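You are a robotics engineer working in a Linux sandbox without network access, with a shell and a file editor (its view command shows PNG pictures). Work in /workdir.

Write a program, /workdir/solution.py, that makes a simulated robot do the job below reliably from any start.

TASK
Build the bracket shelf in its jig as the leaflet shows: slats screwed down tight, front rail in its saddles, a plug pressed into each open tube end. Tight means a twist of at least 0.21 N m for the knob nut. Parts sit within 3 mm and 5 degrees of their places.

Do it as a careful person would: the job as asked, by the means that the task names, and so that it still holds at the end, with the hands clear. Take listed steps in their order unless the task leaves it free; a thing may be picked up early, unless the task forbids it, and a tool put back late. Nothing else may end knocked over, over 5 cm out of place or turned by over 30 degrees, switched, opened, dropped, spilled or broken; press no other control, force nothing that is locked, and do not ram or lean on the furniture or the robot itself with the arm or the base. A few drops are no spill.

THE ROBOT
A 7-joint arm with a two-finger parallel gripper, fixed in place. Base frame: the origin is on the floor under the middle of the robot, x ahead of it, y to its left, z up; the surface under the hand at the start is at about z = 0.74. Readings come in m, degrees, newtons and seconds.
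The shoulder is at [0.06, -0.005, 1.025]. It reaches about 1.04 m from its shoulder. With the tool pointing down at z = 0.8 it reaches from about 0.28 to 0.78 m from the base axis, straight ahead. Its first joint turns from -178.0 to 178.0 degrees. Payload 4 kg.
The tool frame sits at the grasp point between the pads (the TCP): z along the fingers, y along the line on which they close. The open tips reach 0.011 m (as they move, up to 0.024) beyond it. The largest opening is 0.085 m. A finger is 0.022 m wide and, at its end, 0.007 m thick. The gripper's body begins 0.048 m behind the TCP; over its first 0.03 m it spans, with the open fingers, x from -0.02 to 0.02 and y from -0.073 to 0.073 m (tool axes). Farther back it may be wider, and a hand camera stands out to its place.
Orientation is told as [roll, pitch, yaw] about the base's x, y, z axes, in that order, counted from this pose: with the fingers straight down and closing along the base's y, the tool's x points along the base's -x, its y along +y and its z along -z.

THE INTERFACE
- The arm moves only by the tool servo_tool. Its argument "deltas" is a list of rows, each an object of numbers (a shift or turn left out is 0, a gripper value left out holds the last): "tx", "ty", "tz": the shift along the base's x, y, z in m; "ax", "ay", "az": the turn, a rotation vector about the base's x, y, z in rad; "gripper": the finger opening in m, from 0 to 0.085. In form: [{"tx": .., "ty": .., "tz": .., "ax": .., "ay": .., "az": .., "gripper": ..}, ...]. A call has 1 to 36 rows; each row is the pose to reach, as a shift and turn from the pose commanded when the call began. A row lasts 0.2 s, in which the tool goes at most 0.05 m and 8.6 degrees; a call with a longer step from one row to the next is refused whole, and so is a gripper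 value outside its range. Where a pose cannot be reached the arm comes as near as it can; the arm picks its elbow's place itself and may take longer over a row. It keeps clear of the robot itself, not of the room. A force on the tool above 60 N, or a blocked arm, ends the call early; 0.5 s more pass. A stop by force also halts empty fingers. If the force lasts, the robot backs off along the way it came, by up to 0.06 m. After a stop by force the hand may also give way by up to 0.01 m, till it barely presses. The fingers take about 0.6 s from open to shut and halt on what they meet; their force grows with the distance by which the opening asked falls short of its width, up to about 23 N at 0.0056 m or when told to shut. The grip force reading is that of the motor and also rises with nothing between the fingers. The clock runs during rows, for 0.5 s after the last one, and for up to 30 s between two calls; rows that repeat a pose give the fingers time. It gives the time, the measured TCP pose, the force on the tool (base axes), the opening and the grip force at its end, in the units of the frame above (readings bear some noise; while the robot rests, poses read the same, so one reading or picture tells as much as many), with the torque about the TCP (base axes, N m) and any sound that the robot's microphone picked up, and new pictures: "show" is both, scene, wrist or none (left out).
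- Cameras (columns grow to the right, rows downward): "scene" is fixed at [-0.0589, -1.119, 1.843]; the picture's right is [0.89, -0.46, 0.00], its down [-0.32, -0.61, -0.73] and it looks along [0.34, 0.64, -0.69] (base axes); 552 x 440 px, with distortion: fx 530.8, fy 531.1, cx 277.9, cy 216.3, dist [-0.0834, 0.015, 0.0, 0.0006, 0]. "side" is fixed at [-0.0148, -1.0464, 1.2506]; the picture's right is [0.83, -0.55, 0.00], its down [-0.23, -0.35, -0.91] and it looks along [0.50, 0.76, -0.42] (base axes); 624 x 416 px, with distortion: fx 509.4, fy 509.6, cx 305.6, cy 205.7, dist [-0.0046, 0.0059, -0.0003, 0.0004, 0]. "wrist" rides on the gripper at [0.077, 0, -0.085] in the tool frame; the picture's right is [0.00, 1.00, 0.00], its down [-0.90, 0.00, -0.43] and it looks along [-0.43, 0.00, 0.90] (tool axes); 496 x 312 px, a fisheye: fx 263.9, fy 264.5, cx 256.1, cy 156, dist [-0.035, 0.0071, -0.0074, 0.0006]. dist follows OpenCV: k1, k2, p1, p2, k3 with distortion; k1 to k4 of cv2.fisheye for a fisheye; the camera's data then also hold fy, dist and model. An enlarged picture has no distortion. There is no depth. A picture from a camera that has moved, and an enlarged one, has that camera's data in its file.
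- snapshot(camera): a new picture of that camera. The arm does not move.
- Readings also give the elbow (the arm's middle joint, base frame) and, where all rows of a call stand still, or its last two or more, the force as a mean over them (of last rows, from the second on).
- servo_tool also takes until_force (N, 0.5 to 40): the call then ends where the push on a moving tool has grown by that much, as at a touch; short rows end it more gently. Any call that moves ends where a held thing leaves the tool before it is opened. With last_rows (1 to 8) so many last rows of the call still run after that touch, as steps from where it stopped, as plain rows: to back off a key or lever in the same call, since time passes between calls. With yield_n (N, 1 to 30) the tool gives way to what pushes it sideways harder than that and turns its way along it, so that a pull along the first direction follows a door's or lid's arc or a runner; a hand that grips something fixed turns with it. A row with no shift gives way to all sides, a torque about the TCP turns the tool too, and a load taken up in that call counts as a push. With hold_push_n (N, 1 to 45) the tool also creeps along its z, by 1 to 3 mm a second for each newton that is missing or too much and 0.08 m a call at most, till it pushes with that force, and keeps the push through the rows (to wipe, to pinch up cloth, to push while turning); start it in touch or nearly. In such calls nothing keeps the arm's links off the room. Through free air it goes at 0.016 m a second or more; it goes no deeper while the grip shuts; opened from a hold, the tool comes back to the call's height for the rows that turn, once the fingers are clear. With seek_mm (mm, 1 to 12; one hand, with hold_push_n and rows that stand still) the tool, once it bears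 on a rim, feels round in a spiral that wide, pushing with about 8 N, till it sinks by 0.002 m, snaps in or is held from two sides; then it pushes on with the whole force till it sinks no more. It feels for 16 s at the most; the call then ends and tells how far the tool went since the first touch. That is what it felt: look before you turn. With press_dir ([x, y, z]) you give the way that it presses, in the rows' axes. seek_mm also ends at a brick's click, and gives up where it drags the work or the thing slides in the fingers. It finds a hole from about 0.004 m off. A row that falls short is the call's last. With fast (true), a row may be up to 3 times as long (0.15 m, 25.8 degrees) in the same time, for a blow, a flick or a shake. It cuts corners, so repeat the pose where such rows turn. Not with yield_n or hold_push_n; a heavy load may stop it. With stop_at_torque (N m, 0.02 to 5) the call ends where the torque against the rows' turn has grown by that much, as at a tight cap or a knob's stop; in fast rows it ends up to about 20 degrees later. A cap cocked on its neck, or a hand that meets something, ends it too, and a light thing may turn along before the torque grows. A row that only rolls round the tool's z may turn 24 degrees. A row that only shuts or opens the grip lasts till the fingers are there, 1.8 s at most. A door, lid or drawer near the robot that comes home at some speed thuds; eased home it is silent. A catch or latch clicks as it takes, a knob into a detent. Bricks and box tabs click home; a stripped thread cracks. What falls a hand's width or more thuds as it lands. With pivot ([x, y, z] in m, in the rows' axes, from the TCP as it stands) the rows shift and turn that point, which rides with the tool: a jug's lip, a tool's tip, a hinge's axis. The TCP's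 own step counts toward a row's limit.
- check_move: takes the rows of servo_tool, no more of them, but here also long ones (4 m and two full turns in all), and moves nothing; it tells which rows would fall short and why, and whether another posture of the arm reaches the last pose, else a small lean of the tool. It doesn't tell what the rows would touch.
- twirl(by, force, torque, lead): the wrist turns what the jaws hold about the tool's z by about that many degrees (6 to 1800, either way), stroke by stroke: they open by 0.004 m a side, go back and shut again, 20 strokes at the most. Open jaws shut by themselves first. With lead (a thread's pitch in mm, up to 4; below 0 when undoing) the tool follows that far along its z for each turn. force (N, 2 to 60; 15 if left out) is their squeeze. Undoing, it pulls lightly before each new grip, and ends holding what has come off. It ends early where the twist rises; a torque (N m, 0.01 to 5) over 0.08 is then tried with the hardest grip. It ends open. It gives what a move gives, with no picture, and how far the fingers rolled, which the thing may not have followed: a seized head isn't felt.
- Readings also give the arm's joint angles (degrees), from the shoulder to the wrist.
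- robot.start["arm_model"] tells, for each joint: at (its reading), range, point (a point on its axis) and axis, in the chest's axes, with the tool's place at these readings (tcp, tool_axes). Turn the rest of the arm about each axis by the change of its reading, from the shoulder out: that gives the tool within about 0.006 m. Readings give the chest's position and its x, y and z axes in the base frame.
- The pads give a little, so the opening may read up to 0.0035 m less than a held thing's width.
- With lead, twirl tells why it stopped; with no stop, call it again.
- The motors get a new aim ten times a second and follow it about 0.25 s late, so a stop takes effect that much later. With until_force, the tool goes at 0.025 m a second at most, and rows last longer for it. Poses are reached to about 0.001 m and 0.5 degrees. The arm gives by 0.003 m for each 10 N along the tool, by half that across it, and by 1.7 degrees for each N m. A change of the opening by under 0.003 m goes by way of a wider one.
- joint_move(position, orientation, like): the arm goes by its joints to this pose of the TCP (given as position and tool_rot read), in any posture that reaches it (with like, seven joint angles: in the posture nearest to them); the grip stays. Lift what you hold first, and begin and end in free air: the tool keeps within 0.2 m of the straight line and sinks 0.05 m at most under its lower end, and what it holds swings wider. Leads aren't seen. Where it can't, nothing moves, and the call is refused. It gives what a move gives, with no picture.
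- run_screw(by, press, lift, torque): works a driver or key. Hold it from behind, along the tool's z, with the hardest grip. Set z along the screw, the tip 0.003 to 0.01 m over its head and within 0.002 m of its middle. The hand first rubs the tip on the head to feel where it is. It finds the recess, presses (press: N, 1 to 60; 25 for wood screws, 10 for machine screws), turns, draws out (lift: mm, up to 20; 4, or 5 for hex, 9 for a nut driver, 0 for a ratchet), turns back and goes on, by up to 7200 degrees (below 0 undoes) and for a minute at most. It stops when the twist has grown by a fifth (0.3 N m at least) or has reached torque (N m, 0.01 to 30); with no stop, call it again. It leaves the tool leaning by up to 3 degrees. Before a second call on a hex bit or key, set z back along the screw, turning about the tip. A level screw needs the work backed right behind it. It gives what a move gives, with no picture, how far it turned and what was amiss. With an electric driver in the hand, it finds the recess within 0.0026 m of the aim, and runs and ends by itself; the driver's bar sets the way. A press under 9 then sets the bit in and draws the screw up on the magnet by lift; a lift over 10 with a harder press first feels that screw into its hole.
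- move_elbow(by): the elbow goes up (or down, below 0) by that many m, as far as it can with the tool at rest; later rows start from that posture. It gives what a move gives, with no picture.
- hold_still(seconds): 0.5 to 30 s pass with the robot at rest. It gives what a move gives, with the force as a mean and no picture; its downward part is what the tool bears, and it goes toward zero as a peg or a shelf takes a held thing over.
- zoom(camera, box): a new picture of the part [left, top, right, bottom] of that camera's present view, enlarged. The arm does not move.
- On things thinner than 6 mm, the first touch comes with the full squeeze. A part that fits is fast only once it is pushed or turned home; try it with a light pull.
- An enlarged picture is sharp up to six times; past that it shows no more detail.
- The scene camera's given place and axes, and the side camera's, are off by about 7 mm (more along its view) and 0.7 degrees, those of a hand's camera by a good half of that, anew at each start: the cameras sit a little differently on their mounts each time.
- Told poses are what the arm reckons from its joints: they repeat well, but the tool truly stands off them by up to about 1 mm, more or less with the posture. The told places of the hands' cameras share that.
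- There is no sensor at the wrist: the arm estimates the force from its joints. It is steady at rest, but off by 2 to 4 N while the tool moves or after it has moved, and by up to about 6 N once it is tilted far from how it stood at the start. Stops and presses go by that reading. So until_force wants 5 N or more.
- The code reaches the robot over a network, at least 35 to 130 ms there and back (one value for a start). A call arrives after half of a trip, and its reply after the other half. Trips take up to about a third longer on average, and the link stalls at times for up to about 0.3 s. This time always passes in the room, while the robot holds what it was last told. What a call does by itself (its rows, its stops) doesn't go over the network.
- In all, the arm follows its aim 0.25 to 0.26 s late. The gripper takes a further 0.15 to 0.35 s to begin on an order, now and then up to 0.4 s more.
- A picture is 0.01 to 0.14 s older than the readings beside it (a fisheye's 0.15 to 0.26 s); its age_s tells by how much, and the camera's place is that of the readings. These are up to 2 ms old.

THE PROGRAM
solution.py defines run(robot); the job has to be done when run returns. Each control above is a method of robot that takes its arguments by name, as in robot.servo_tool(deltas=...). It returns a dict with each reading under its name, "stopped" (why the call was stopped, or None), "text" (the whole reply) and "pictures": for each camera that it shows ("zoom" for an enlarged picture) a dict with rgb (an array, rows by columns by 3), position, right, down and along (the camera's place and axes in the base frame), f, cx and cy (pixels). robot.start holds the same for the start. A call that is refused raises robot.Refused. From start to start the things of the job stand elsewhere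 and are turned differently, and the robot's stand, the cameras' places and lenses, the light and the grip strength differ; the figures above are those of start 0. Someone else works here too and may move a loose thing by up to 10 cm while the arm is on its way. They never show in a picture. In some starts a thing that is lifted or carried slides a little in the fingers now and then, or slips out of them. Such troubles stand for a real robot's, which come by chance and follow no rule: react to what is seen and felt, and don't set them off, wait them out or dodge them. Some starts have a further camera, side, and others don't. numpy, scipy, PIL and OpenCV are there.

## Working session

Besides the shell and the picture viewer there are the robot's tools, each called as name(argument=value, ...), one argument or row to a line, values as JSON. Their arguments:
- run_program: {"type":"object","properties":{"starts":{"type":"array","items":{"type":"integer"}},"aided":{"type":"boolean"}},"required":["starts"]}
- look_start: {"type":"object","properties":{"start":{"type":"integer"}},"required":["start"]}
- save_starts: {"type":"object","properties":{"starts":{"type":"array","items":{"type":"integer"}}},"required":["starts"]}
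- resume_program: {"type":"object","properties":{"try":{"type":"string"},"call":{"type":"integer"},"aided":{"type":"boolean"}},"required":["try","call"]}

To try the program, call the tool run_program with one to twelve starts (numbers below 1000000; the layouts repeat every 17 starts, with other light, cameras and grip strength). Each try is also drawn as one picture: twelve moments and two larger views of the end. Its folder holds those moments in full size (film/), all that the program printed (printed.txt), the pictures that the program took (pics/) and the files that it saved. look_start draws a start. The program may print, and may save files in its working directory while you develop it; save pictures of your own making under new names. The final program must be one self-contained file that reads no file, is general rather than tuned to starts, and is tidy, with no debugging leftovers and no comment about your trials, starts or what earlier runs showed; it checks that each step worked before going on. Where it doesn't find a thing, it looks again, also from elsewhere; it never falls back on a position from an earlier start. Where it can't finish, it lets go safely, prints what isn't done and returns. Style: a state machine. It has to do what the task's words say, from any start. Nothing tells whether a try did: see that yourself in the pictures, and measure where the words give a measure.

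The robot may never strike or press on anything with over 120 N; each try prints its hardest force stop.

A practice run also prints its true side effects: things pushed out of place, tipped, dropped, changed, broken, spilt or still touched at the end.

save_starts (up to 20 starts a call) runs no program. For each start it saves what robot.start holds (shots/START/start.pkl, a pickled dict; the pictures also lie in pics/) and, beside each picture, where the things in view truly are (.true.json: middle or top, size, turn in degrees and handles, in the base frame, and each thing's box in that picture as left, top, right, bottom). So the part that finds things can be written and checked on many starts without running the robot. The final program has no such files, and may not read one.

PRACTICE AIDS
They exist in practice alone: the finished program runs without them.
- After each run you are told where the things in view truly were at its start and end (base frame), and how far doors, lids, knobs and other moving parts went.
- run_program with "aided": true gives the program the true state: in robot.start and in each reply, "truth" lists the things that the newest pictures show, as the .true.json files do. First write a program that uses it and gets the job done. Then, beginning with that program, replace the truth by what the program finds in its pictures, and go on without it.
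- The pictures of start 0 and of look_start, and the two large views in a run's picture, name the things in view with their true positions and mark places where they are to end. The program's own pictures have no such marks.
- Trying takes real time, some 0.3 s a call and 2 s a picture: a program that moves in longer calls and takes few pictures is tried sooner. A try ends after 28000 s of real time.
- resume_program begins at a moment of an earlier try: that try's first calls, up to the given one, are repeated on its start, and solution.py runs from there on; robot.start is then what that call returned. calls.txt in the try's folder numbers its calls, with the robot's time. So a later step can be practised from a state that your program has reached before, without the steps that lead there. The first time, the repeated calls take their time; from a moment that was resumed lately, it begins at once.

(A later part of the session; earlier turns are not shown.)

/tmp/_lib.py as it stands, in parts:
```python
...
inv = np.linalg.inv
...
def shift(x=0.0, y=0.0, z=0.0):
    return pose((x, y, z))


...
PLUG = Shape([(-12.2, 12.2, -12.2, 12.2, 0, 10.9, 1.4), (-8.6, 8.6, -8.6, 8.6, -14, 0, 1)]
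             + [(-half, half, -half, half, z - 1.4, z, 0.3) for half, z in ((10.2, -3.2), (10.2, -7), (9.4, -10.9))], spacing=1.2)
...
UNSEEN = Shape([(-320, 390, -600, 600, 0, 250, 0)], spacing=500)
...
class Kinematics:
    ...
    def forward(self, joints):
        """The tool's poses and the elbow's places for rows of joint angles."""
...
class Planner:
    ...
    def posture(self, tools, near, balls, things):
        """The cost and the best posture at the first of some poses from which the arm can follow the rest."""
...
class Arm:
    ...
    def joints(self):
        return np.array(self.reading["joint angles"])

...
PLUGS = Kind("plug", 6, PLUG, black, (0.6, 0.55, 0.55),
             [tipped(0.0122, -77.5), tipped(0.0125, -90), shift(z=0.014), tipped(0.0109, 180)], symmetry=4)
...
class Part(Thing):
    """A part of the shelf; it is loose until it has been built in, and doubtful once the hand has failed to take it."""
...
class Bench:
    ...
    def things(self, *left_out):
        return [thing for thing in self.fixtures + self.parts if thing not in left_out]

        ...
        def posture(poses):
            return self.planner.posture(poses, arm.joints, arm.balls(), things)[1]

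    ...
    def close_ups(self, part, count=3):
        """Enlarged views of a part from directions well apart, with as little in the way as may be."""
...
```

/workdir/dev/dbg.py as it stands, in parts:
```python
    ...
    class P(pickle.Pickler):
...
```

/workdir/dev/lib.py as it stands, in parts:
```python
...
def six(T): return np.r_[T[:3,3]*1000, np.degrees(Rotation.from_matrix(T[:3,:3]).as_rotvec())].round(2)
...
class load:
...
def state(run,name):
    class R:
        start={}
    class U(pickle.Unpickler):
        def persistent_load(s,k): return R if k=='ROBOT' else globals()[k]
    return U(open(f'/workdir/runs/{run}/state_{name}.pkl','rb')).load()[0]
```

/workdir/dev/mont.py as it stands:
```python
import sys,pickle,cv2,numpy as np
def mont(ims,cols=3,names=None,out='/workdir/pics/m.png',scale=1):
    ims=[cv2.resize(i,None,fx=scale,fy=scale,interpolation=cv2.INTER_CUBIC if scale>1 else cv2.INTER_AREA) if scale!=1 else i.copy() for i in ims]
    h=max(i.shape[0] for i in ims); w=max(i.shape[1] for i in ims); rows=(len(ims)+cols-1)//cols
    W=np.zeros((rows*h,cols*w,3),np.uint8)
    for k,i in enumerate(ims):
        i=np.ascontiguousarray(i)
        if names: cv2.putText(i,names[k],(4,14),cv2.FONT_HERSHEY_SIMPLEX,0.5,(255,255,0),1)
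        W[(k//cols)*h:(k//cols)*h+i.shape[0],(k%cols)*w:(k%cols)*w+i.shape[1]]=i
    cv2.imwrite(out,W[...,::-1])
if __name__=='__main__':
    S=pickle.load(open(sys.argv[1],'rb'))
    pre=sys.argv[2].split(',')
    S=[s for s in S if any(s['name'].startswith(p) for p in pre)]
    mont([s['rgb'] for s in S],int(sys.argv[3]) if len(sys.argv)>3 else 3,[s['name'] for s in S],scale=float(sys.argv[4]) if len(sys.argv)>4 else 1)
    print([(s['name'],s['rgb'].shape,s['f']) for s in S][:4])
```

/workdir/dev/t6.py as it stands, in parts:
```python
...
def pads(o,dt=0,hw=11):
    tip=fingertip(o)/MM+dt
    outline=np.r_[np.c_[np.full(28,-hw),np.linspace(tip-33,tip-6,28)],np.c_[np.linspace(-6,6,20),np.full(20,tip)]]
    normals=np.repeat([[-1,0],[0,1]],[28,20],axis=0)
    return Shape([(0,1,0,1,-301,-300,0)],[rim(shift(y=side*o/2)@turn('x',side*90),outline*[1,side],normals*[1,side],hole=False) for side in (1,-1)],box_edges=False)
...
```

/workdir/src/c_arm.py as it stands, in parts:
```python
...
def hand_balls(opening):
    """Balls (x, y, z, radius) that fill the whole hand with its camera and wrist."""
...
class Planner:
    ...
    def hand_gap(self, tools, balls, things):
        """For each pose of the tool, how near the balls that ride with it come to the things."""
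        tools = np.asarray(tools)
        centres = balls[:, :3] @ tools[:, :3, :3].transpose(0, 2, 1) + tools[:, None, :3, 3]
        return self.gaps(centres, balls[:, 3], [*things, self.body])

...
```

```bash
cd /workdir; cat > /tmp/reg2.py <<'EOF'
exec(open('/workdir/dev/lib.py').read())
OLD={'__name__':'old'}; exec("".join(open(f).read() for f in sorted(glob.glob('/workdir/old/src_8/[a-z]_*.py'))),OLD)
rows={0:[],1:[]}
for run in sys.argv[1:]:
    V=load(run)
    for i,s in enumerate(V.S):
        for n,place,guess in s.get('fits',[])[:1]:
            if guess is None or n!='PLUG' or 'tool' not in s or s['opening']>0.03: continue
            v=V[i]; pads=s['tool']@shift(z=0.015)
            a=[f([v],PLUG,guess,(1.5,0.5,0.4,0.5,1,1),(3,2,1,0.7),axes=pads) for f in (OLD['fit_edges'],fit_edges)]
            d=[((x[0][:3,3]-guess[:3,3])@pads[:3,:3]*1000) for x in a]
            rows[int(abs(guess[2,2])>0.5)].append(np.r_[d[0],d[1],a[0][1],a[1][1]])
    del V
for k,r in rows.items():
    r=np.array(r); print(k,len(r)); print(' mean',r.mean(0).round(2)); print(' std ',r.std(0).round(2)); print(' maxdiff',np.abs(r[:,:3]-r[:,3:6]).max(0).round(2))
EOF
OMP_NUM_THREADS=1 timeout 400 python3 /tmp/reg2.py 049_start21 049_start23 043_start52 043_start56 040_start13 040_start14 040_start8 046_start61
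```

```text
0 37
 mean [-0.19  0.21  0.18 -0.26  0.21  0.06  0.87  0.92]
 std  [0.37 0.06 0.38 0.41 0.06 0.25 0.07 0.05]
 maxdiff [0.64 0.04 0.74]
1 16
 mean [0.23 0.22 0.01 0.21 0.22 0.01 0.9  0.92]
 std  [0.19 0.05 0.15 0.2  0.06 0.15 0.05 0.04]
 maxdiff [0.05 0.01 0.02]
```

```bash
cd /workdir; sed -n 60,230p src/c_arm.py; head -50 dev/fake.py | cut -c1-220
```

```text
        model = start["arm_model"]
        chest = pose(start["chest position"], np.array(start["chest axes"]).T)
        self.points = apply(chest, model["point"])
        self.axes = np.array(model["axis"]) @ chest[:3, :3].T
        self.axes /= norm(self.axes, axis=1)[:, None]
        self.readings, self.limits = np.array(model["at"]), np.array(model["range"])
        self.tool = chest @ pose(model["tcp"], Rotation.from_matrix(np.array(model["tool_axes"]).T).as_matrix())
        self.shoulder = np.r_[self.points[0, :2], self.points[1, 2]]

    def forward(self, joints):
        """The tool's poses and the elbow's places for rows of joint angles."""
        changes = np.radians(np.atleast_2d(joints) - self.readings)
        frames = [np.tile(np.eye(4), (len(changes), 1, 1))]
        for point, axis, change in zip(self.points, self.axes, changes.T):
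            step = frames[0].copy()
            step[:, :3, :3] = Rotation.from_rotvec(np.outer(change, axis)).as_matrix()
            step[:, :3, 3] = point - step[:, :3, :3] @ point
            frames.append(frames[-1] @ step)
        return frames[-1] @ self.tool, (frames[3] @ np.r_[self.points[3], 1])[:, :3]

    def refine(self, joints, tool):
        """The joint angles nearest to the given ones that reach a pose exactly."""
        for _ in range(4):
            tools, _ = self.forward(joints + np.vstack([np.zeros(7), 0.1 * np.eye(7)]))
            misses = np.array([np.r_[tool[:3, 3] - t[:3, 3], 0.3 * rotation_between(t, tool)] for t in tools])
            slope = (misses[0] - misses[1:]).T / 0.1
            joints = joints + slope.T @ np.linalg.solve(slope @ slope.T + 2e-8 * np.eye(6), misses[0])
        return joints

    def postures(self, tool):
        """Joint angles that about reach a pose, for each swivel of the elbow and either bend of the wrist."""
        line = tool[:3, 3] - HAND * tool[:3, 2] - self.shoulder
        reach = norm(line)
        if not 0.2 < reach < UPPER_ARM + FOREARM - 0.006:
            return None
        ahead = line / reach
        side = np.cross(ahead, [0, 0, 1]) / np.hypot(*ahead[:2])
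        lift = np.arccos((UPPER_ARM ** 2 + reach ** 2 - FOREARM ** 2) / (2 * UPPER_ARM * reach))
        out = np.cos(self.SWIVELS) * np.cross(side, ahead) + np.sin(self.SWIVELS) * side
        upper_way = np.cos(lift) * ahead + np.sin(lift) * out
        sense = np.where(upper_way[:, :2] @ ahead[:2] < 0, -1, 1)
        q1 = np.arctan2(sense * upper_way[:, 1], sense * upper_way[:, 0])
        q2 = sense * np.arccos(upper_way[:, 2])
        upper = _rotations("z", q1) @ _rotations("y", q2)
        fore = np.einsum("nji,nj->ni", upper, (line - UPPER_ARM * upper_way) / FOREARM)
        q3, q4 = -np.arctan2(fore[:, 1], fore[:, 0]), np.arccos(np.clip(fore[:, 2], -1, 1))
        lower = upper @ _rotations("z", -q3) @ _rotations("y", q4)
        wrist = lower.transpose(0, 2, 1) @ tool[:3, :3] @ self.FLIP
        return np.degrees(np.vstack([
            np.c_[q1, q2, q3, q4, -np.arctan2(bend * wrist[:, 1, 2], bend * wrist[:, 0, 2]),
                  bend * np.arccos(np.clip(wrist[:, 2, 2], -1, 1)),
                  -np.arctan2(bend * wrist[:, 2, 1], -bend * wrist[:, 2, 0])] for bend in (1, -1)]))

    def margins(self, joints):
        return np.minimum(joints - self.limits[:, 0], self.limits[:, 1] - joints)


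class Planner:
    """Chooses postures and ways that keep the arm and what it holds clear of the things about it."""

    TRAVEL_MARGIN, FAR = 0.02, 0.06
    FARTHEST_BACK = -16     # of the second joint: a pole stands behind the shoulder

    def __init__(self, start):
        self.kinematics = Kinematics(start)
        self.body = Thing(Shape([(-50, 50, -50, 50, -290, 60, 0), (-220, 110, -140, 140, -400, -270, 0)], spacing=500),
                          pose(self.kinematics.shoulder))
        self.random = np.random.default_rng(0)

    @staticmethod
    def gaps(centres, radii, things):
        """For each row of balls, how near they come to the things, up to what counts as far."""
        gap, reach = np.full(len(centres), Planner.FAR), Planner.FAR + np.max(radii)
        lows, highs = centres.min(axis=1) - reach, centres.max(axis=1) + reach
        for thing in things:
            near = ((highs > thing.corners.min(axis=0)) & (lows < thing.corners.max(axis=0))).all(axis=1)
            if near.any():
                gap[near] = np.minimum(gap[near], (thing.distance(centres[near]) - radii).min(axis=1))
        return gap

    def hand_gap(self, tools, balls, things):
        """For each pose of the tool, how near the balls that ride with it come to the things."""
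        tools = np.asarray(tools)
        centres = balls[:, :3] @ tools[:, :3, :3].transpose(0, 2, 1) + tools[:, None, :3, 3]
        return self.gaps(centres, balls[:, 3], [*things, self.body])

    def arm_gap(self, joints, balls, things):
        """For each posture, how near the arm's links come to the things, or the hand to the upper arm."""
        tools, elbows = self.kinematics.forward(joints)
        shoulder, wrists = self.kinematics.shoulder, tools[:, :3, 3] - HAND * tools[:, :3, 2]
        share = np.linspace(0, 1, 9)[:, None]
        fore = elbows[:, None] + share * (wrists - elbows)[:, None]
        upper = shoulder + share * (elbows - shoulder)[:, None]
        riding = balls[balls[:, 2] > -0.2][::3]
        centres = riding[:, :3] @ tools[:, :3, :3].transpose(0, 2, 1) + tools[:, None, :3, 3]
        own = (norm(centres[:, :, None] - upper[:, None], axis=3).min(axis=2) - riding[:, 3] - 0.05).min(axis=1)
        return np.minimum(self.gaps(np.hstack([fore, upper]), 0.052, things), own)

    def posture(self, tools, near, balls, things):
        """The cost and the best posture at the first of some poses from which the arm can follow the rest."""
        options = [self.kinematics.postures(tool) for tool in tools]
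        if any(option is None for option in options):
            return np.inf, None
        options = np.array(options)
        margins = self.kinematics.margins(options).min(axis=0)
        smooth = np.abs(np.diff(options, axis=0, prepend=options[:1]))[..., [1, 3, 5]].max(axis=(0, 2)) < 60
        smooth &= np.ptp(options[..., 6], axis=0) < 180
        swivel = np.abs(np.degrees(np.tile(self.kinematics.SWIVELS[:, 0], 2)))
        costs = (np.clip(22 - margins, 0, None) ** 2).sum(axis=1) / 12 + 0.25 * swivel + 25 * (options[0, :, 5] < 0)
        costs += 0.15 * np.abs(options[0] - near).max(axis=1) + 0.3 * np.clip(np.abs(options[0, :, 4]) - 90, 0, None)
        costs[(margins.min(axis=1) < 4) | ~smooth] = np.inf
        for index in np.argsort(costs)[:12]:
            if np.isfinite(costs[index]) and self.arm_gap(options[:, index], balls, things).min() > self.TRAVEL_MARGIN:
                return costs[index], self.kinematics.refine(options[0, index], tools[0])
        return np.inf, None

    def can_follow(self, joints, tools, balls, things):
        """Whether the arm can follow some poses from a posture without changing it much."""
        path = np.array(list(itertools.accumulate(tools, self.kinematics.refine, initial=joints)))
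        gaps = self.arm_gap(path, balls, things)
        return (all(self.kinematics.postures(tool) is not None for tool in tools) and self.kinematics.margins(path[-1]).min() > 0
                and gaps.min() > min(gaps[0] - MM, self.TRAVEL_MARGIN))

    def routes(self, start, goal, balls, things, risk):
        """Free ways between two postures, as postures to pass on straight lines of the joints.

        risk tells for places of the tool how bad it would be to lose hold there; each way is bent to keep that low.
        """
        def gap(joints):
            tools, _ = self.kinematics.forward(joints)
            return np.minimum(self.hand_gap(tools, balls, things), self.arm_gap(joints, balls, things))

        start_gap, goal_gap = gap([start, goal])

        def free(first, second):
            line = np.linspace(first, second, int(np.abs(second - first).max() / 2) + 3)
            allowed = np.minimum(start_gap - 0.003 + 0.001 * np.abs(line - start).max(axis=1),
                                 goal_gap - 0.003 + 0.001 * np.abs(line - goal).max(axis=1))
            needed = np.minimum(allowed, self.TRAVEL_MARGIN)
            return all((gap(line[part]) >= needed[part]).all() for part in (slice(2, None, 6), slice(None)))

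        def usable(vias):
            path = [start, *vias, goal]
            return (all(self.kinematics.margins(via).min() > 3 and via[1] > self.FARTHEST_BACK for via in vias)
                    and all(map(free, path, path[1:])))

        def exposure(vias):
            path = np.array([start, *vias, goal])
            places = self.kinematics.forward(np.linspace(path[:-1], path[1:], 8).reshape(-1, 7))[0][:, :3, 3]
            return risk(places).reshape(8, -1).mean(axis=0) @ (np.abs(np.diff(path, axis=0)).max(axis=1) + 15)

        for vias in filter(usable, self._detours(start, goal)):
            for spread in np.geomspace(15, 2, 120 if risk else 0):
                bent = np.reshape(vias or [(start + goal) / 2], (-1, 7))
                bent = list(bent + self.random.normal(0, spread, bent.shape) * (self.random.random(bent.shape) < 0.4))
                if exposure(bent) < exposure(vias) and usable(bent):
                    vias = bent
            yield [*vias, goal]

    def _detours(self, start, goal):
        """Postures to try on the way: none, then with the arm raised ever higher, then at random."""
        raising = np.array([0, -1, 0, 0, 0, 0, 0])
        yield []
        for height in (8, 16, 26, 38):
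            yield [(start + goal) / 2 + height * raising]
            yield [start + height * raising, goal + height * raising]
        for spread in np.linspace(5, 40, 300):
            yield [start + self.random.uniform(low, high, 7) * (goal - start) + self.random.normal(0.5 * spread * raising, spread / 2)
                   for low, high in ((0, 0.5), (0.5, 1))]


exec(open('/workdir/dev/lib.py').read())
import inspect
JT=pickle.load(open('/workdir/dev/jigs_true.pkl','rb'))
def true_parts(k):
    J=shift(JT[k%17][0],JT[k%17][1],0.74)@turn('z',JT[k%17][2]); parts=[]
    T=[]
    for kk in (k%17,k%17+17):
        for t in truth(kk):
            if not any(s['name']==t['name'] and norm(np.array(s['centre'])-t['centre'])<0.01 for s in T): T.append(t)
    for t in T:
        c=np.array(t['centre']); n=t['name']
        if n=='shelf bracket':
            far=min((inv(J)@[*u['centre'],1])[1] for u in T if u['name']==n)>=(inv(J)@[*c,1])[1]-1e-9
            p=turn('z',JT[k%17][2]+5+180*far)@turn('x',-90); m=Thing(BRACKET,np.eye(4)).middle
            parts.append(Part(BRACKETS,pose(c)@p@pose(-m)))
        else:
            kind={'pine slat':SLATS,'front rail':RAILS,'knob nut':KNOBS,'tube plug':PLUGS}[n]
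            parts.append(Part(kind,shift(c[0],c[1],0.76 if kind is PLUGS else 0.74)@turn('z',t['yaw'])))
    return J,parts
LAY=pickle.load(open('/workdir/dev/layouts.pkl','rb'))
class Fake:
    class Refused(Exception): pass
    def __init__(s,k):
        s.start=start(k); s.K=Kinematics(s.start); s.q=np.array(s.start['joint angles']); s.w=0.085; s.t=0
        s.aim=s.K.forward(s.q)[0][0]; s.job=None; s.worst=[]; s.target=None
    def reading(s,stopped=None,text=''):
        return {'position':s.aim[:3,3].tolist(),'tool_rot':Rotation.from_matrix((s.aim@inv(LEVEL_READING))[:3,:3]).as_euler('xyz',degrees=True).tolist(),'joint angles':s.q.tolist(),'gripper_width':s.w,'stopped':stopped,'
    def watch(s,qs):
        b=s.job.bench; tools=s.K.forward(qs)[0]; balls=hand_balls(s.w)
        th=[t for t in b.things() if t.shape is not UNSEEN and not (isinstance(t,Part) and norm(t.distance(s.aim[None,:3,3]))<0.03 and s.w<0.056 and s.job.arm.shut)]
        g=min(b.planner.hand_gap(tools,balls,th).min(), b.planner.arm_gap(qs,balls,th).min())
        if g<-0.0003: s.worst.append((round(g*1000,1),s.job.step.name,[f.function for f in inspect.stack()[4:8]]))
    def servo_tool(s,deltas,**o):
        a=s.aim; qs=[]; text=''
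        for r in deltas:
            v=np.array([r[k] for k in ('tx','ty','tz','ax','ay','az')])
            T=pose(a[:3,3]+v[:3],cv2.Rodrigues(v[3:])[0]@a[:3,:3]); q=s.K.refine(s.q,T); s.t+=0.2
            if s.K.margins(q).min()<2 and s.K.postures(T) is not None:
                P=s.K.postures(T); P=P[(s.K.margins(P).min(axis=1)>2)&(np.abs(P-s.q).max(axis=1)<25)]
                if len(P): q=s.K.refine(P[np.abs(P-s.q).max(axis=1).argmin()],T); print('   (limit)',s.job.step.name)
            if apart(s.K.forward(q)[0][0],T)[0]>0.002 or s.K.margins(q).min()<-3: text='short'; break
            s.q,s.aim=q,T; qs.append(q)
            if 'gripper' in r: s.w=r['gripper'] if r['gripper'] else s.target
        s.t+=0.6
        if qs: s.watch(np.array(qs))
        return s.reading(None,text)
    def joint_move(s,position,orientation,like):
        T=pose(position,Rotation.from_euler('xyz',orientation,degrees=True).as_matrix())@LEVEL_READING
        q=s.K.refine(np.array(like),T); s.t+=0.75+np.abs(q-s.q).max()/20
        s.watch(np.linspace(s.q,q,20)); s.q,s.aim=q,T; return s.reading()
```

```bash
cd /workdir; cat > /tmp/c1.py <<'EOF'
exec(open('/workdir/dev/lib.py').read())
job=state('049_start23','r704'); a=job.arm; b=job.bench; K=b.planner.kinematics
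print('after',a.joints.round(1),six(a.tool)); J=inv(b.jig.place)
for t in b.things():
    n=[k for k,v in globals().items() if v is t.shape][0]
    if n not in('POCKET',): print(n,(t.middle*1000).round(),getattr(t,'loose',''),'hand gap',round(1000*b.planner.hand_gap([a.tool],hand_balls(0.085),[t])[0]))
print([t.shape is UNSEEN for t in b.fixtures])
V=load('049_start23'); i=[k for k,s in enumerate(V.S) if s['call']==703]; print(i,[ (s['name'],s['call']) for s in V.S if 700<s['call']<790][-6:])
print(six(V.S[i[0]]['tool']))
EOF
python3 /tmp/c1.py; sed -n 1,58p src/c_arm.py; grep -n -A3 "\[704\]" runs/049_start23/log.txt | head -3 | cut -c150-500; grep "IDENTIFY" runs/049_start23/log.txt | cut -c1-120 | head
```

```text
after [-11.2  22.3  -9.  103.   -7.5  54.7  67.1] [ 477.4    20.1   929.7  -149.04  -85.88   -8.37]
JIG [441. -52. 841.]  hand gap 35
BENCH [549. -52. 715.]  hand gap 60
WALLS [ 318. -151.  940.]  hand gap 60
LEAFLET [ 706. -354.  871.]  hand gap 60
LEAFLET_STAND [ 732. -359.  816.]  hand gap 60
PEDESTAL [337. 477. 749.]  hand gap 60
PEDESTAL [337. 421. 749.]  hand gap 60
PEDESTAL [398. 421. 749.]  hand gap 60
PEDESTAL [398. 477. 749.]  hand gap 60
PEDESTAL [458. 421. 749.]  hand gap 60
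PEDESTAL [458. 477. 749.]  hand gap 60
SLAT [458. 278. 748.] True hand gap 60
SLAT [398. 178. 747.] True hand gap 60
RAIL [447. 343. 751.] True hand gap 60
KNOB [ 453. -369.  750.] True hand gap 60
KNOB [ 244. -296.  750.] True hand gap 60
KNOB [ 378. -401.  750.] True hand gap 60
KNOB [ 390. -493.  750.] True hand gap 60
PLUG [458. 421. 759.] True hand gap 60
PLUG [458. 477. 760.] True hand gap 60
BRACKET [406.  58. 866.] False hand gap -9
BRACKET [ 406. -162.  866.] False hand gap 60
PLUG [518.  58. 950.] False hand gap 30
PLUG [ 518. -162.  950.] False hand gap 60
PLUG [282.  58. 939.] False hand gap 60
[False, False, False, False, False, False, False, False, False, False, False, False, False, False, False]
[134] [('150', 761), ('151', 765), ('152', 768), ('153', 771), ('154', 781), ('155', 788)]
[ 521.73 -501.95 1099.02  171.3    -0.06   54.88]
# ---------------------------------------------------------------- the arm's geometry

UPPER_ARM, FOREARM, HAND = 0.4208, 0.3143, 0.3095
DOWN = turn("x", 180)               # fingers down, camera towards +x
LEVEL_READING = turn("y", 180)      # the tool when its orientation reads zero
MOUNT = pose((0.077, 0, -0.085), np.array([[0, 1, 0], [-0.9026, 0, -0.4305], [-0.4305, 0, 0.9026]]).T)


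def slant(tool):
    """By how many degrees the fingers are turned away from straight down."""
    return np.degrees(np.arccos(np.clip(-tool[2, 2], -1, 1)))


def fingertip(opening):
    """How far the fingertips reach beyond the TCP."""
    return np.sqrt(0.05715 ** 2 - (opening / 2 - 0.0065) ** 2) - 0.0334


def hand_shape(opening):
    """Fingers, linkage and palm in the tool's frame."""
    side, tip = opening / 2 / MM, fingertip(opening) / MM
    halves = [(-11, 11, side, side + 7, tip - 38, tip, 0), (-9, 9, side + 7, side + 14, tip - 44, tip - 6, 0),
              (-15, 15, side, side + 30, tip - 56, tip - 38, 0), (-20, 20, side, 62 + side / 4, -48, tip - 60, 0),
              (-20, 20, 0, 62 + side / 4, -95, -48, 0)]
    return Shape([box for half in halves for box in mirrored(half)], spacing=200)


def pad_edges(opening):
    """The far edge and the tip of each finger's pad, as the hand camera sees them."""
    tip = fingertip(opening) / MM
    outline = np.r_[np.c_[np.full(28, -11), np.linspace(tip - 33, tip - 6, 28)], np.c_[np.linspace(-6, 6, 20), np.full(20, tip)]]
    normals = np.repeat([[-1, 0], [0, 1]], [28, 20], axis=0)
    return Shape([(-20, 20, -60, 60, -95, -60, 0)],
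                 [rim(shift(y=side * opening / 2) @ turn("x", side * 90), outline * [1, side], normals * [1, side], hole=False)
                  for side in (1, -1)], box_edges=False)


def hand_balls(opening):
    """Balls (x, y, z, radius) that fill the whole hand with its camera and wrist."""
    fingers = hand_shape(opening).points(0.014)
    balls = [(0, 0, z, 38) for z in range(-125, -260, -18)] + [(0, 0, -280, 44), (0, 0, -310, 50)]
    balls += [(x, y, -100, 18) for x in (-16, 16) for y in (-16, 16)]
    balls += [(-44, y, z, 14) for y in (-9, 9) for z in (-92, -110)]
    balls += [(82, y, -100, 18) for y in (-6, 6)] + [(55, 0, -112, 10)]
    balls += [(58, y, -150, 21) for y in (-30, -10, 10, 30)]
    return np.vstack([np.c_[fingers, np.zeros(len(fingers))], np.array(balls) * MM])


def _rotations(axis, angles):
    return Rotation.from_rotvec(np.outer(angles, np.eye(3)["xyz".index(axis)])).as_matrix()


class Kinematics:
    """Joint angles (degrees) and poses of the tool, each from the other."""

    FLIP = np.diag([-1.0, -1.0, 1.0])
    SWIVELS = np.radians(np.arange(-90, 91, 6.0))[:, None]

ed its limit at 85 N (the readings are from after the stop); the commanded pose is now the measured one


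  IDENTIFY bracket True from [ 410. -338.  752.] to [ 410. -338.  752.] up [-0. -1. -0.] shots 26 29
  IDENTIFY plug True from [ 335. -393.  754.] to [ 325. -389.  753.] up [-0.98  0.01  0.19] shots 108 111
  IDENTIFY plug True from [246. 344. 751.] to [250. 349. 753.] up [-0.02 -0.97  0.22] shots 152 155
  IDENTIFY slat True from [561. 221. 762.] to [558. 220. 762.] up [ 0.07 -0.08  0.99] shots 175 178
  IDENTIFY slat True from [437. 238. 747.] to [436. 236. 748.] up [-0.   -0.01  1.  ] shots 199 202
  IDENTIFY rail True from [484. 299. 756.] to [485. 298. 754.] up [-0.02 -0.17  0.99] shots 231 234
```

```bash
cd /workdir; cat > /tmp/c2.py <<'EOF'
exec(open('/workdir/dev/lib.py').read())
job=state('049_start23','r704'); a=job.arm; b=job.bench; P=b.planner; K=P.kinematics
stop=a.joints.copy(); V=load('049_start23'); T=V.S[134]['tool']
balls=hand_balls(0.085); things=b.things()
c,q0=P.posture([T],np.array([-40,30,0,70,0,80,-100.]),balls,things); print('start',q0.round(1))
a.reading=dict(a.reading,**{'joint angles':q0.tolist(),'position':T[:3,3].tolist(),'gripper_width':0.085}); a.aim=T
class Stop(Exception): pass
def swing(tool,joints):
    print('leg to',joints.round(1),six(tool)); q=np.linspace(a.joints,joints,16); tools=K.forward(q)[0]
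    for qq,t,g in zip(q,tools,P.hand_gap(tools,balls,things)): print('   ',qq.round(0),(t[:3,3]*1000).round(),round(g*1000))
    raise Stop
a.swing=swing
p=Part(PLUGS,shift(0.246,0.344,0.751)); b.parts.append(p)
try: b.close_ups(p)
except Stop: pass
print('stop',stop)
EOF
python3 /tmp/c2.py; grep -n "^70[0-9] " runs/049_start23/calls.txt | head -3;  awk '$2>1128 && $2<1145' runs/049_start23/calls.txt | cut -c1-200
```

```text
start [-60.8  38.3  -0.   52.5 -32.   72.7  65.9]
leg to [  9.9  20.2 -33.7 119.3 -21.7  40.5  94.8] [ 262.35  315.62  919.61  -78.46 -136.    -17.74]
    [-61.  38.  -0.  53. -32.  73.  66.] [ 522. -502. 1099.] 60
    [-56.  37.  -2.  57. -31.  71.  68.] [ 564. -441. 1087.] 60
    [-51.  36.  -5.  61. -31.  68.  70.] [ 598. -375. 1074.] 60
    [-47.  35.  -7.  66. -30.  66.  72.] [ 623. -305. 1062.] 60
    [-42.  33.  -9.  70. -29.  64.  74.] [ 639. -232. 1049.] 60
    [-37.  32. -11.  75. -29.  62.  76.] [ 645. -158. 1037.] 60
    [-33.  31. -13.  79. -28.  60.  77.] [ 642.  -85. 1024.] 60
    [-28.  30. -16.  84. -27.  58.  79.] [ 628.  -14. 1012.] 60
    [-23.  29. -18.  88. -26.  56.  81.] [ 605.   53. 1000.] 38
    [-18.  27. -20.  93. -26.  53.  83.] [573. 115. 988.] 54
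    [-14.  26. -22.  97. -25.  51.  85.] [533. 171. 976.] 58
    [ -9.  25. -25. 102. -24.  49.  87.] [486. 219. 965.] 60
    [ -4.  24. -27. 106. -24.  47.  89.] [434. 258. 953.] 60
    [  0.  23. -29. 110. -23.  45.  91.] [378. 287. 942.] 60
    [  5.  21. -31. 115. -22.  43.  93.] [320. 306. 931.] 60
    [ 10.  20. -34. 119. -22.  40.  95.] [262. 316. 920.] 60
stop [-11.2  22.3  -9.  103.   -7.5  54.7  67.1]
700:700 1129.0 s joint_move
701:701 1129.7 s servo_tool
702:702 1129.8 s snapshot
700 1129.0 s joint_move
701 1129.7 s servo_tool
702 1129.8 s snapshot
703 1131.9 s joint_move
704 1133.9 s joint_move
705 1134.7 s servo_tool
706 1134.7 s snapshot
707 1142.0 s joint_move
708 1144.3 s servo_tool
709 1144.3 s zoom
```

```bash
cd /workdir; grep -B14 -A1 "STATE r372" runs/049_start23/log.txt | cut -c1-260 | head -18; grep -B12 "STATE r148" runs/049_start23/log.txt | cut -c1-170 | head -14
```

```text
  [360] servo 1  t=555.9 p=[682.4 231.9 803.5] F=[1.4 -0.3 0.0] w=41.6 
  [361] servo 7 {'until_force': 10} t=557.9 p=[682.6 224.2 768.9] F=[1.1 1.2 -0.8] w=41.6 
  [362] servo 1  t=559.6 p=[682.6 224.5 769.1] F=[1.1 0.6 -0.4] w=25.2 
  [363] servo 5  t=561.1 p=[683.1 224.2 819.5] F=[1.5 -1.1 0.2] w=25.2 
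  [364] joint   t=564.3 p=[531.3 208.1 809.7] F=[2.6 0.7 0.2] w=25.2 
  [365] joint   t=568.1 p=[363.2 79.1 1094.0] F=[1.0 -1.0 -0.2] w=25.2 
  [366] joint   t=570.3 p=[348.8 63.9 1047.7] F=[0.3 -0.8 0.5] w=24.8 
  [367] servo 3  t=572.6 p=[349.1 63.9 1088.1] F=[1.0 -0.4 0.9] w=24.8 
  [368] joint   t=576.4 p=[405.2 74.1 1083.2] F=[1.3 -1.4 -0.5] w=24.8 
  [369] joint   t=579.0 p=[455.1 114.1 1067.1] F=[0.2 0.1 -0.8] w=24.8 
  [370] joint   t=581.5 p=[336.2 123.4 981.0] F=[1.8 -1.7 0.1] w=24.8 
  [371] joint   t=584.0 p=[222.0 137.5 973.0] F=[2.0 -1.0 1.2] w=24.8 
  [372] servo 6  t=585.5 p=[222.1 76.2 966.6] F=[1.6 -1.5 1.1] w=24.8 out of reach, approached as far as the arm can: row 5 (row 5: the arm would meet the robot's body; short by 0.005 m and 0.0 degrees)
== RECOVER
STATE r372 call 372 t 585.5
  [373] servo 8 {'until_force': 15} t=587.7 p=[221.8 76.3 1006.7] F=[1.3 -1.0 0.3] w=24.8 
  fit BRACKET [ 0.3  -0.03  0.17  0.05  0.55  0.19] 0.86
  fit BRACKET [ 1.12 -0.47  4.12  0.17  3.72  0.51] 0.94
  fit BRACKET [ 0.8  -0.3   2.69  0.08 10.58  0.4 ] 0.92
  fit BRACKET [ 2.41  0.23  8.56 -0.16 -0.36 -0.01] 0.86
  fit BRACKET [ 1.74  0.25  4.04 -0.2   7.69 -0.03] 0.84
  fit BRACKET [-0.92 -0.9   3.04  0.17  9.08  0.29] 0.78
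  fit BRACKET [ 2.54  0.23  4.35 -0.18  0.06 -0.  ] 0.84
  [145] servo 1  t=234.5 p=[426.9 58.2 991.7] F=[1.5 -0.2 -5.6] w=24.8 
  [146] servo 3  t=235.6 p=[439.6 58.2 988.8] F=[1.3 -0.7 -5.9] w=24.8 
  [147] servo 4 {'until_force': 15} t=237.0 p=[438.9 58.5 976.2] F=[-1.5 -0.1 5.0] w=24.8 
  [148] servo 3 {'until_force': 15} t=238.1 p=[440.0 58.5 976.5] F=[0.5 -0.9 -3.4] w=24.8 stopped in row 3: the force on the tool changed by as much as was asked; the com
== RECOVER
STATE r148 call 148 t 238.1
```

```bash
cd /workdir; ls; ls src old dev | head -100; cat dev/build.sh; wc -l src/*
```

```text
__pycache__
dev
old
pics
runs
shots
solution.py
src
start0
dev:
E0.npy
X0.npy
base0.py
build.sh
cal.pkl
cmp.py
dbg.py
dist.py
drop.py
e1.py
e2.py
e2lib.py
e3.py
e4.py
e5.py
fake.py
fast.py
fit0.py
full.py
g.sh
g1.py
g2.py
g3.py
g4.py
g5.py
g6.py
g7.py
g8.py
g9.py
h1.py
h2.py
h3.py
h4.py
h5.py
hunts.py
idents.py
jig0.pkl
jigs.pkl
jigs_true.pkl
layouts.pkl
lib.py
lift.py
mk.sh
mkset.py
mont.py
pk.py
res.py
set.pkl
show.py
sset.py
state.py
stop.py
sub.py
t.py
t1.py
t2.py
t3.py
t4.py
t5.py
t6.py
t7.py
t8.py
tset.py
tset.sh
until.py
x1.py
x2.py
x3.py
x4.py
x5.py
y1.py
y2.py
z1.py

old:
solution_047.py
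src_1
src_2
src_3
src_4
src_5
src_6
src_7
src_8

src:
a_geometry.py
b_shapes.py
c_arm.py
d_vision.py
e_motion.py
f_bench.py
g_hand.py
h_steps.py
i_machine.py
#!/bin/sh
cd /workdir; cat src/[a-z]_*.py > solution.py
for f in "$@"; do cat dev/$f >> solution.py; done
python3 -c "import ast;ast.parse(open('/workdir/solution.py').read())" && wc -l solution.py
    90 src/a_geometry.py
   178 src/b_shapes.py
   230 src/c_arm.py
   289 src/d_vision.py
   141 src/e_motion.py
   449 src/f_bench.py
   254 src/g_hand.py
   365 src/h_steps.py
   133 src/i_machine.py
  2129 total
```

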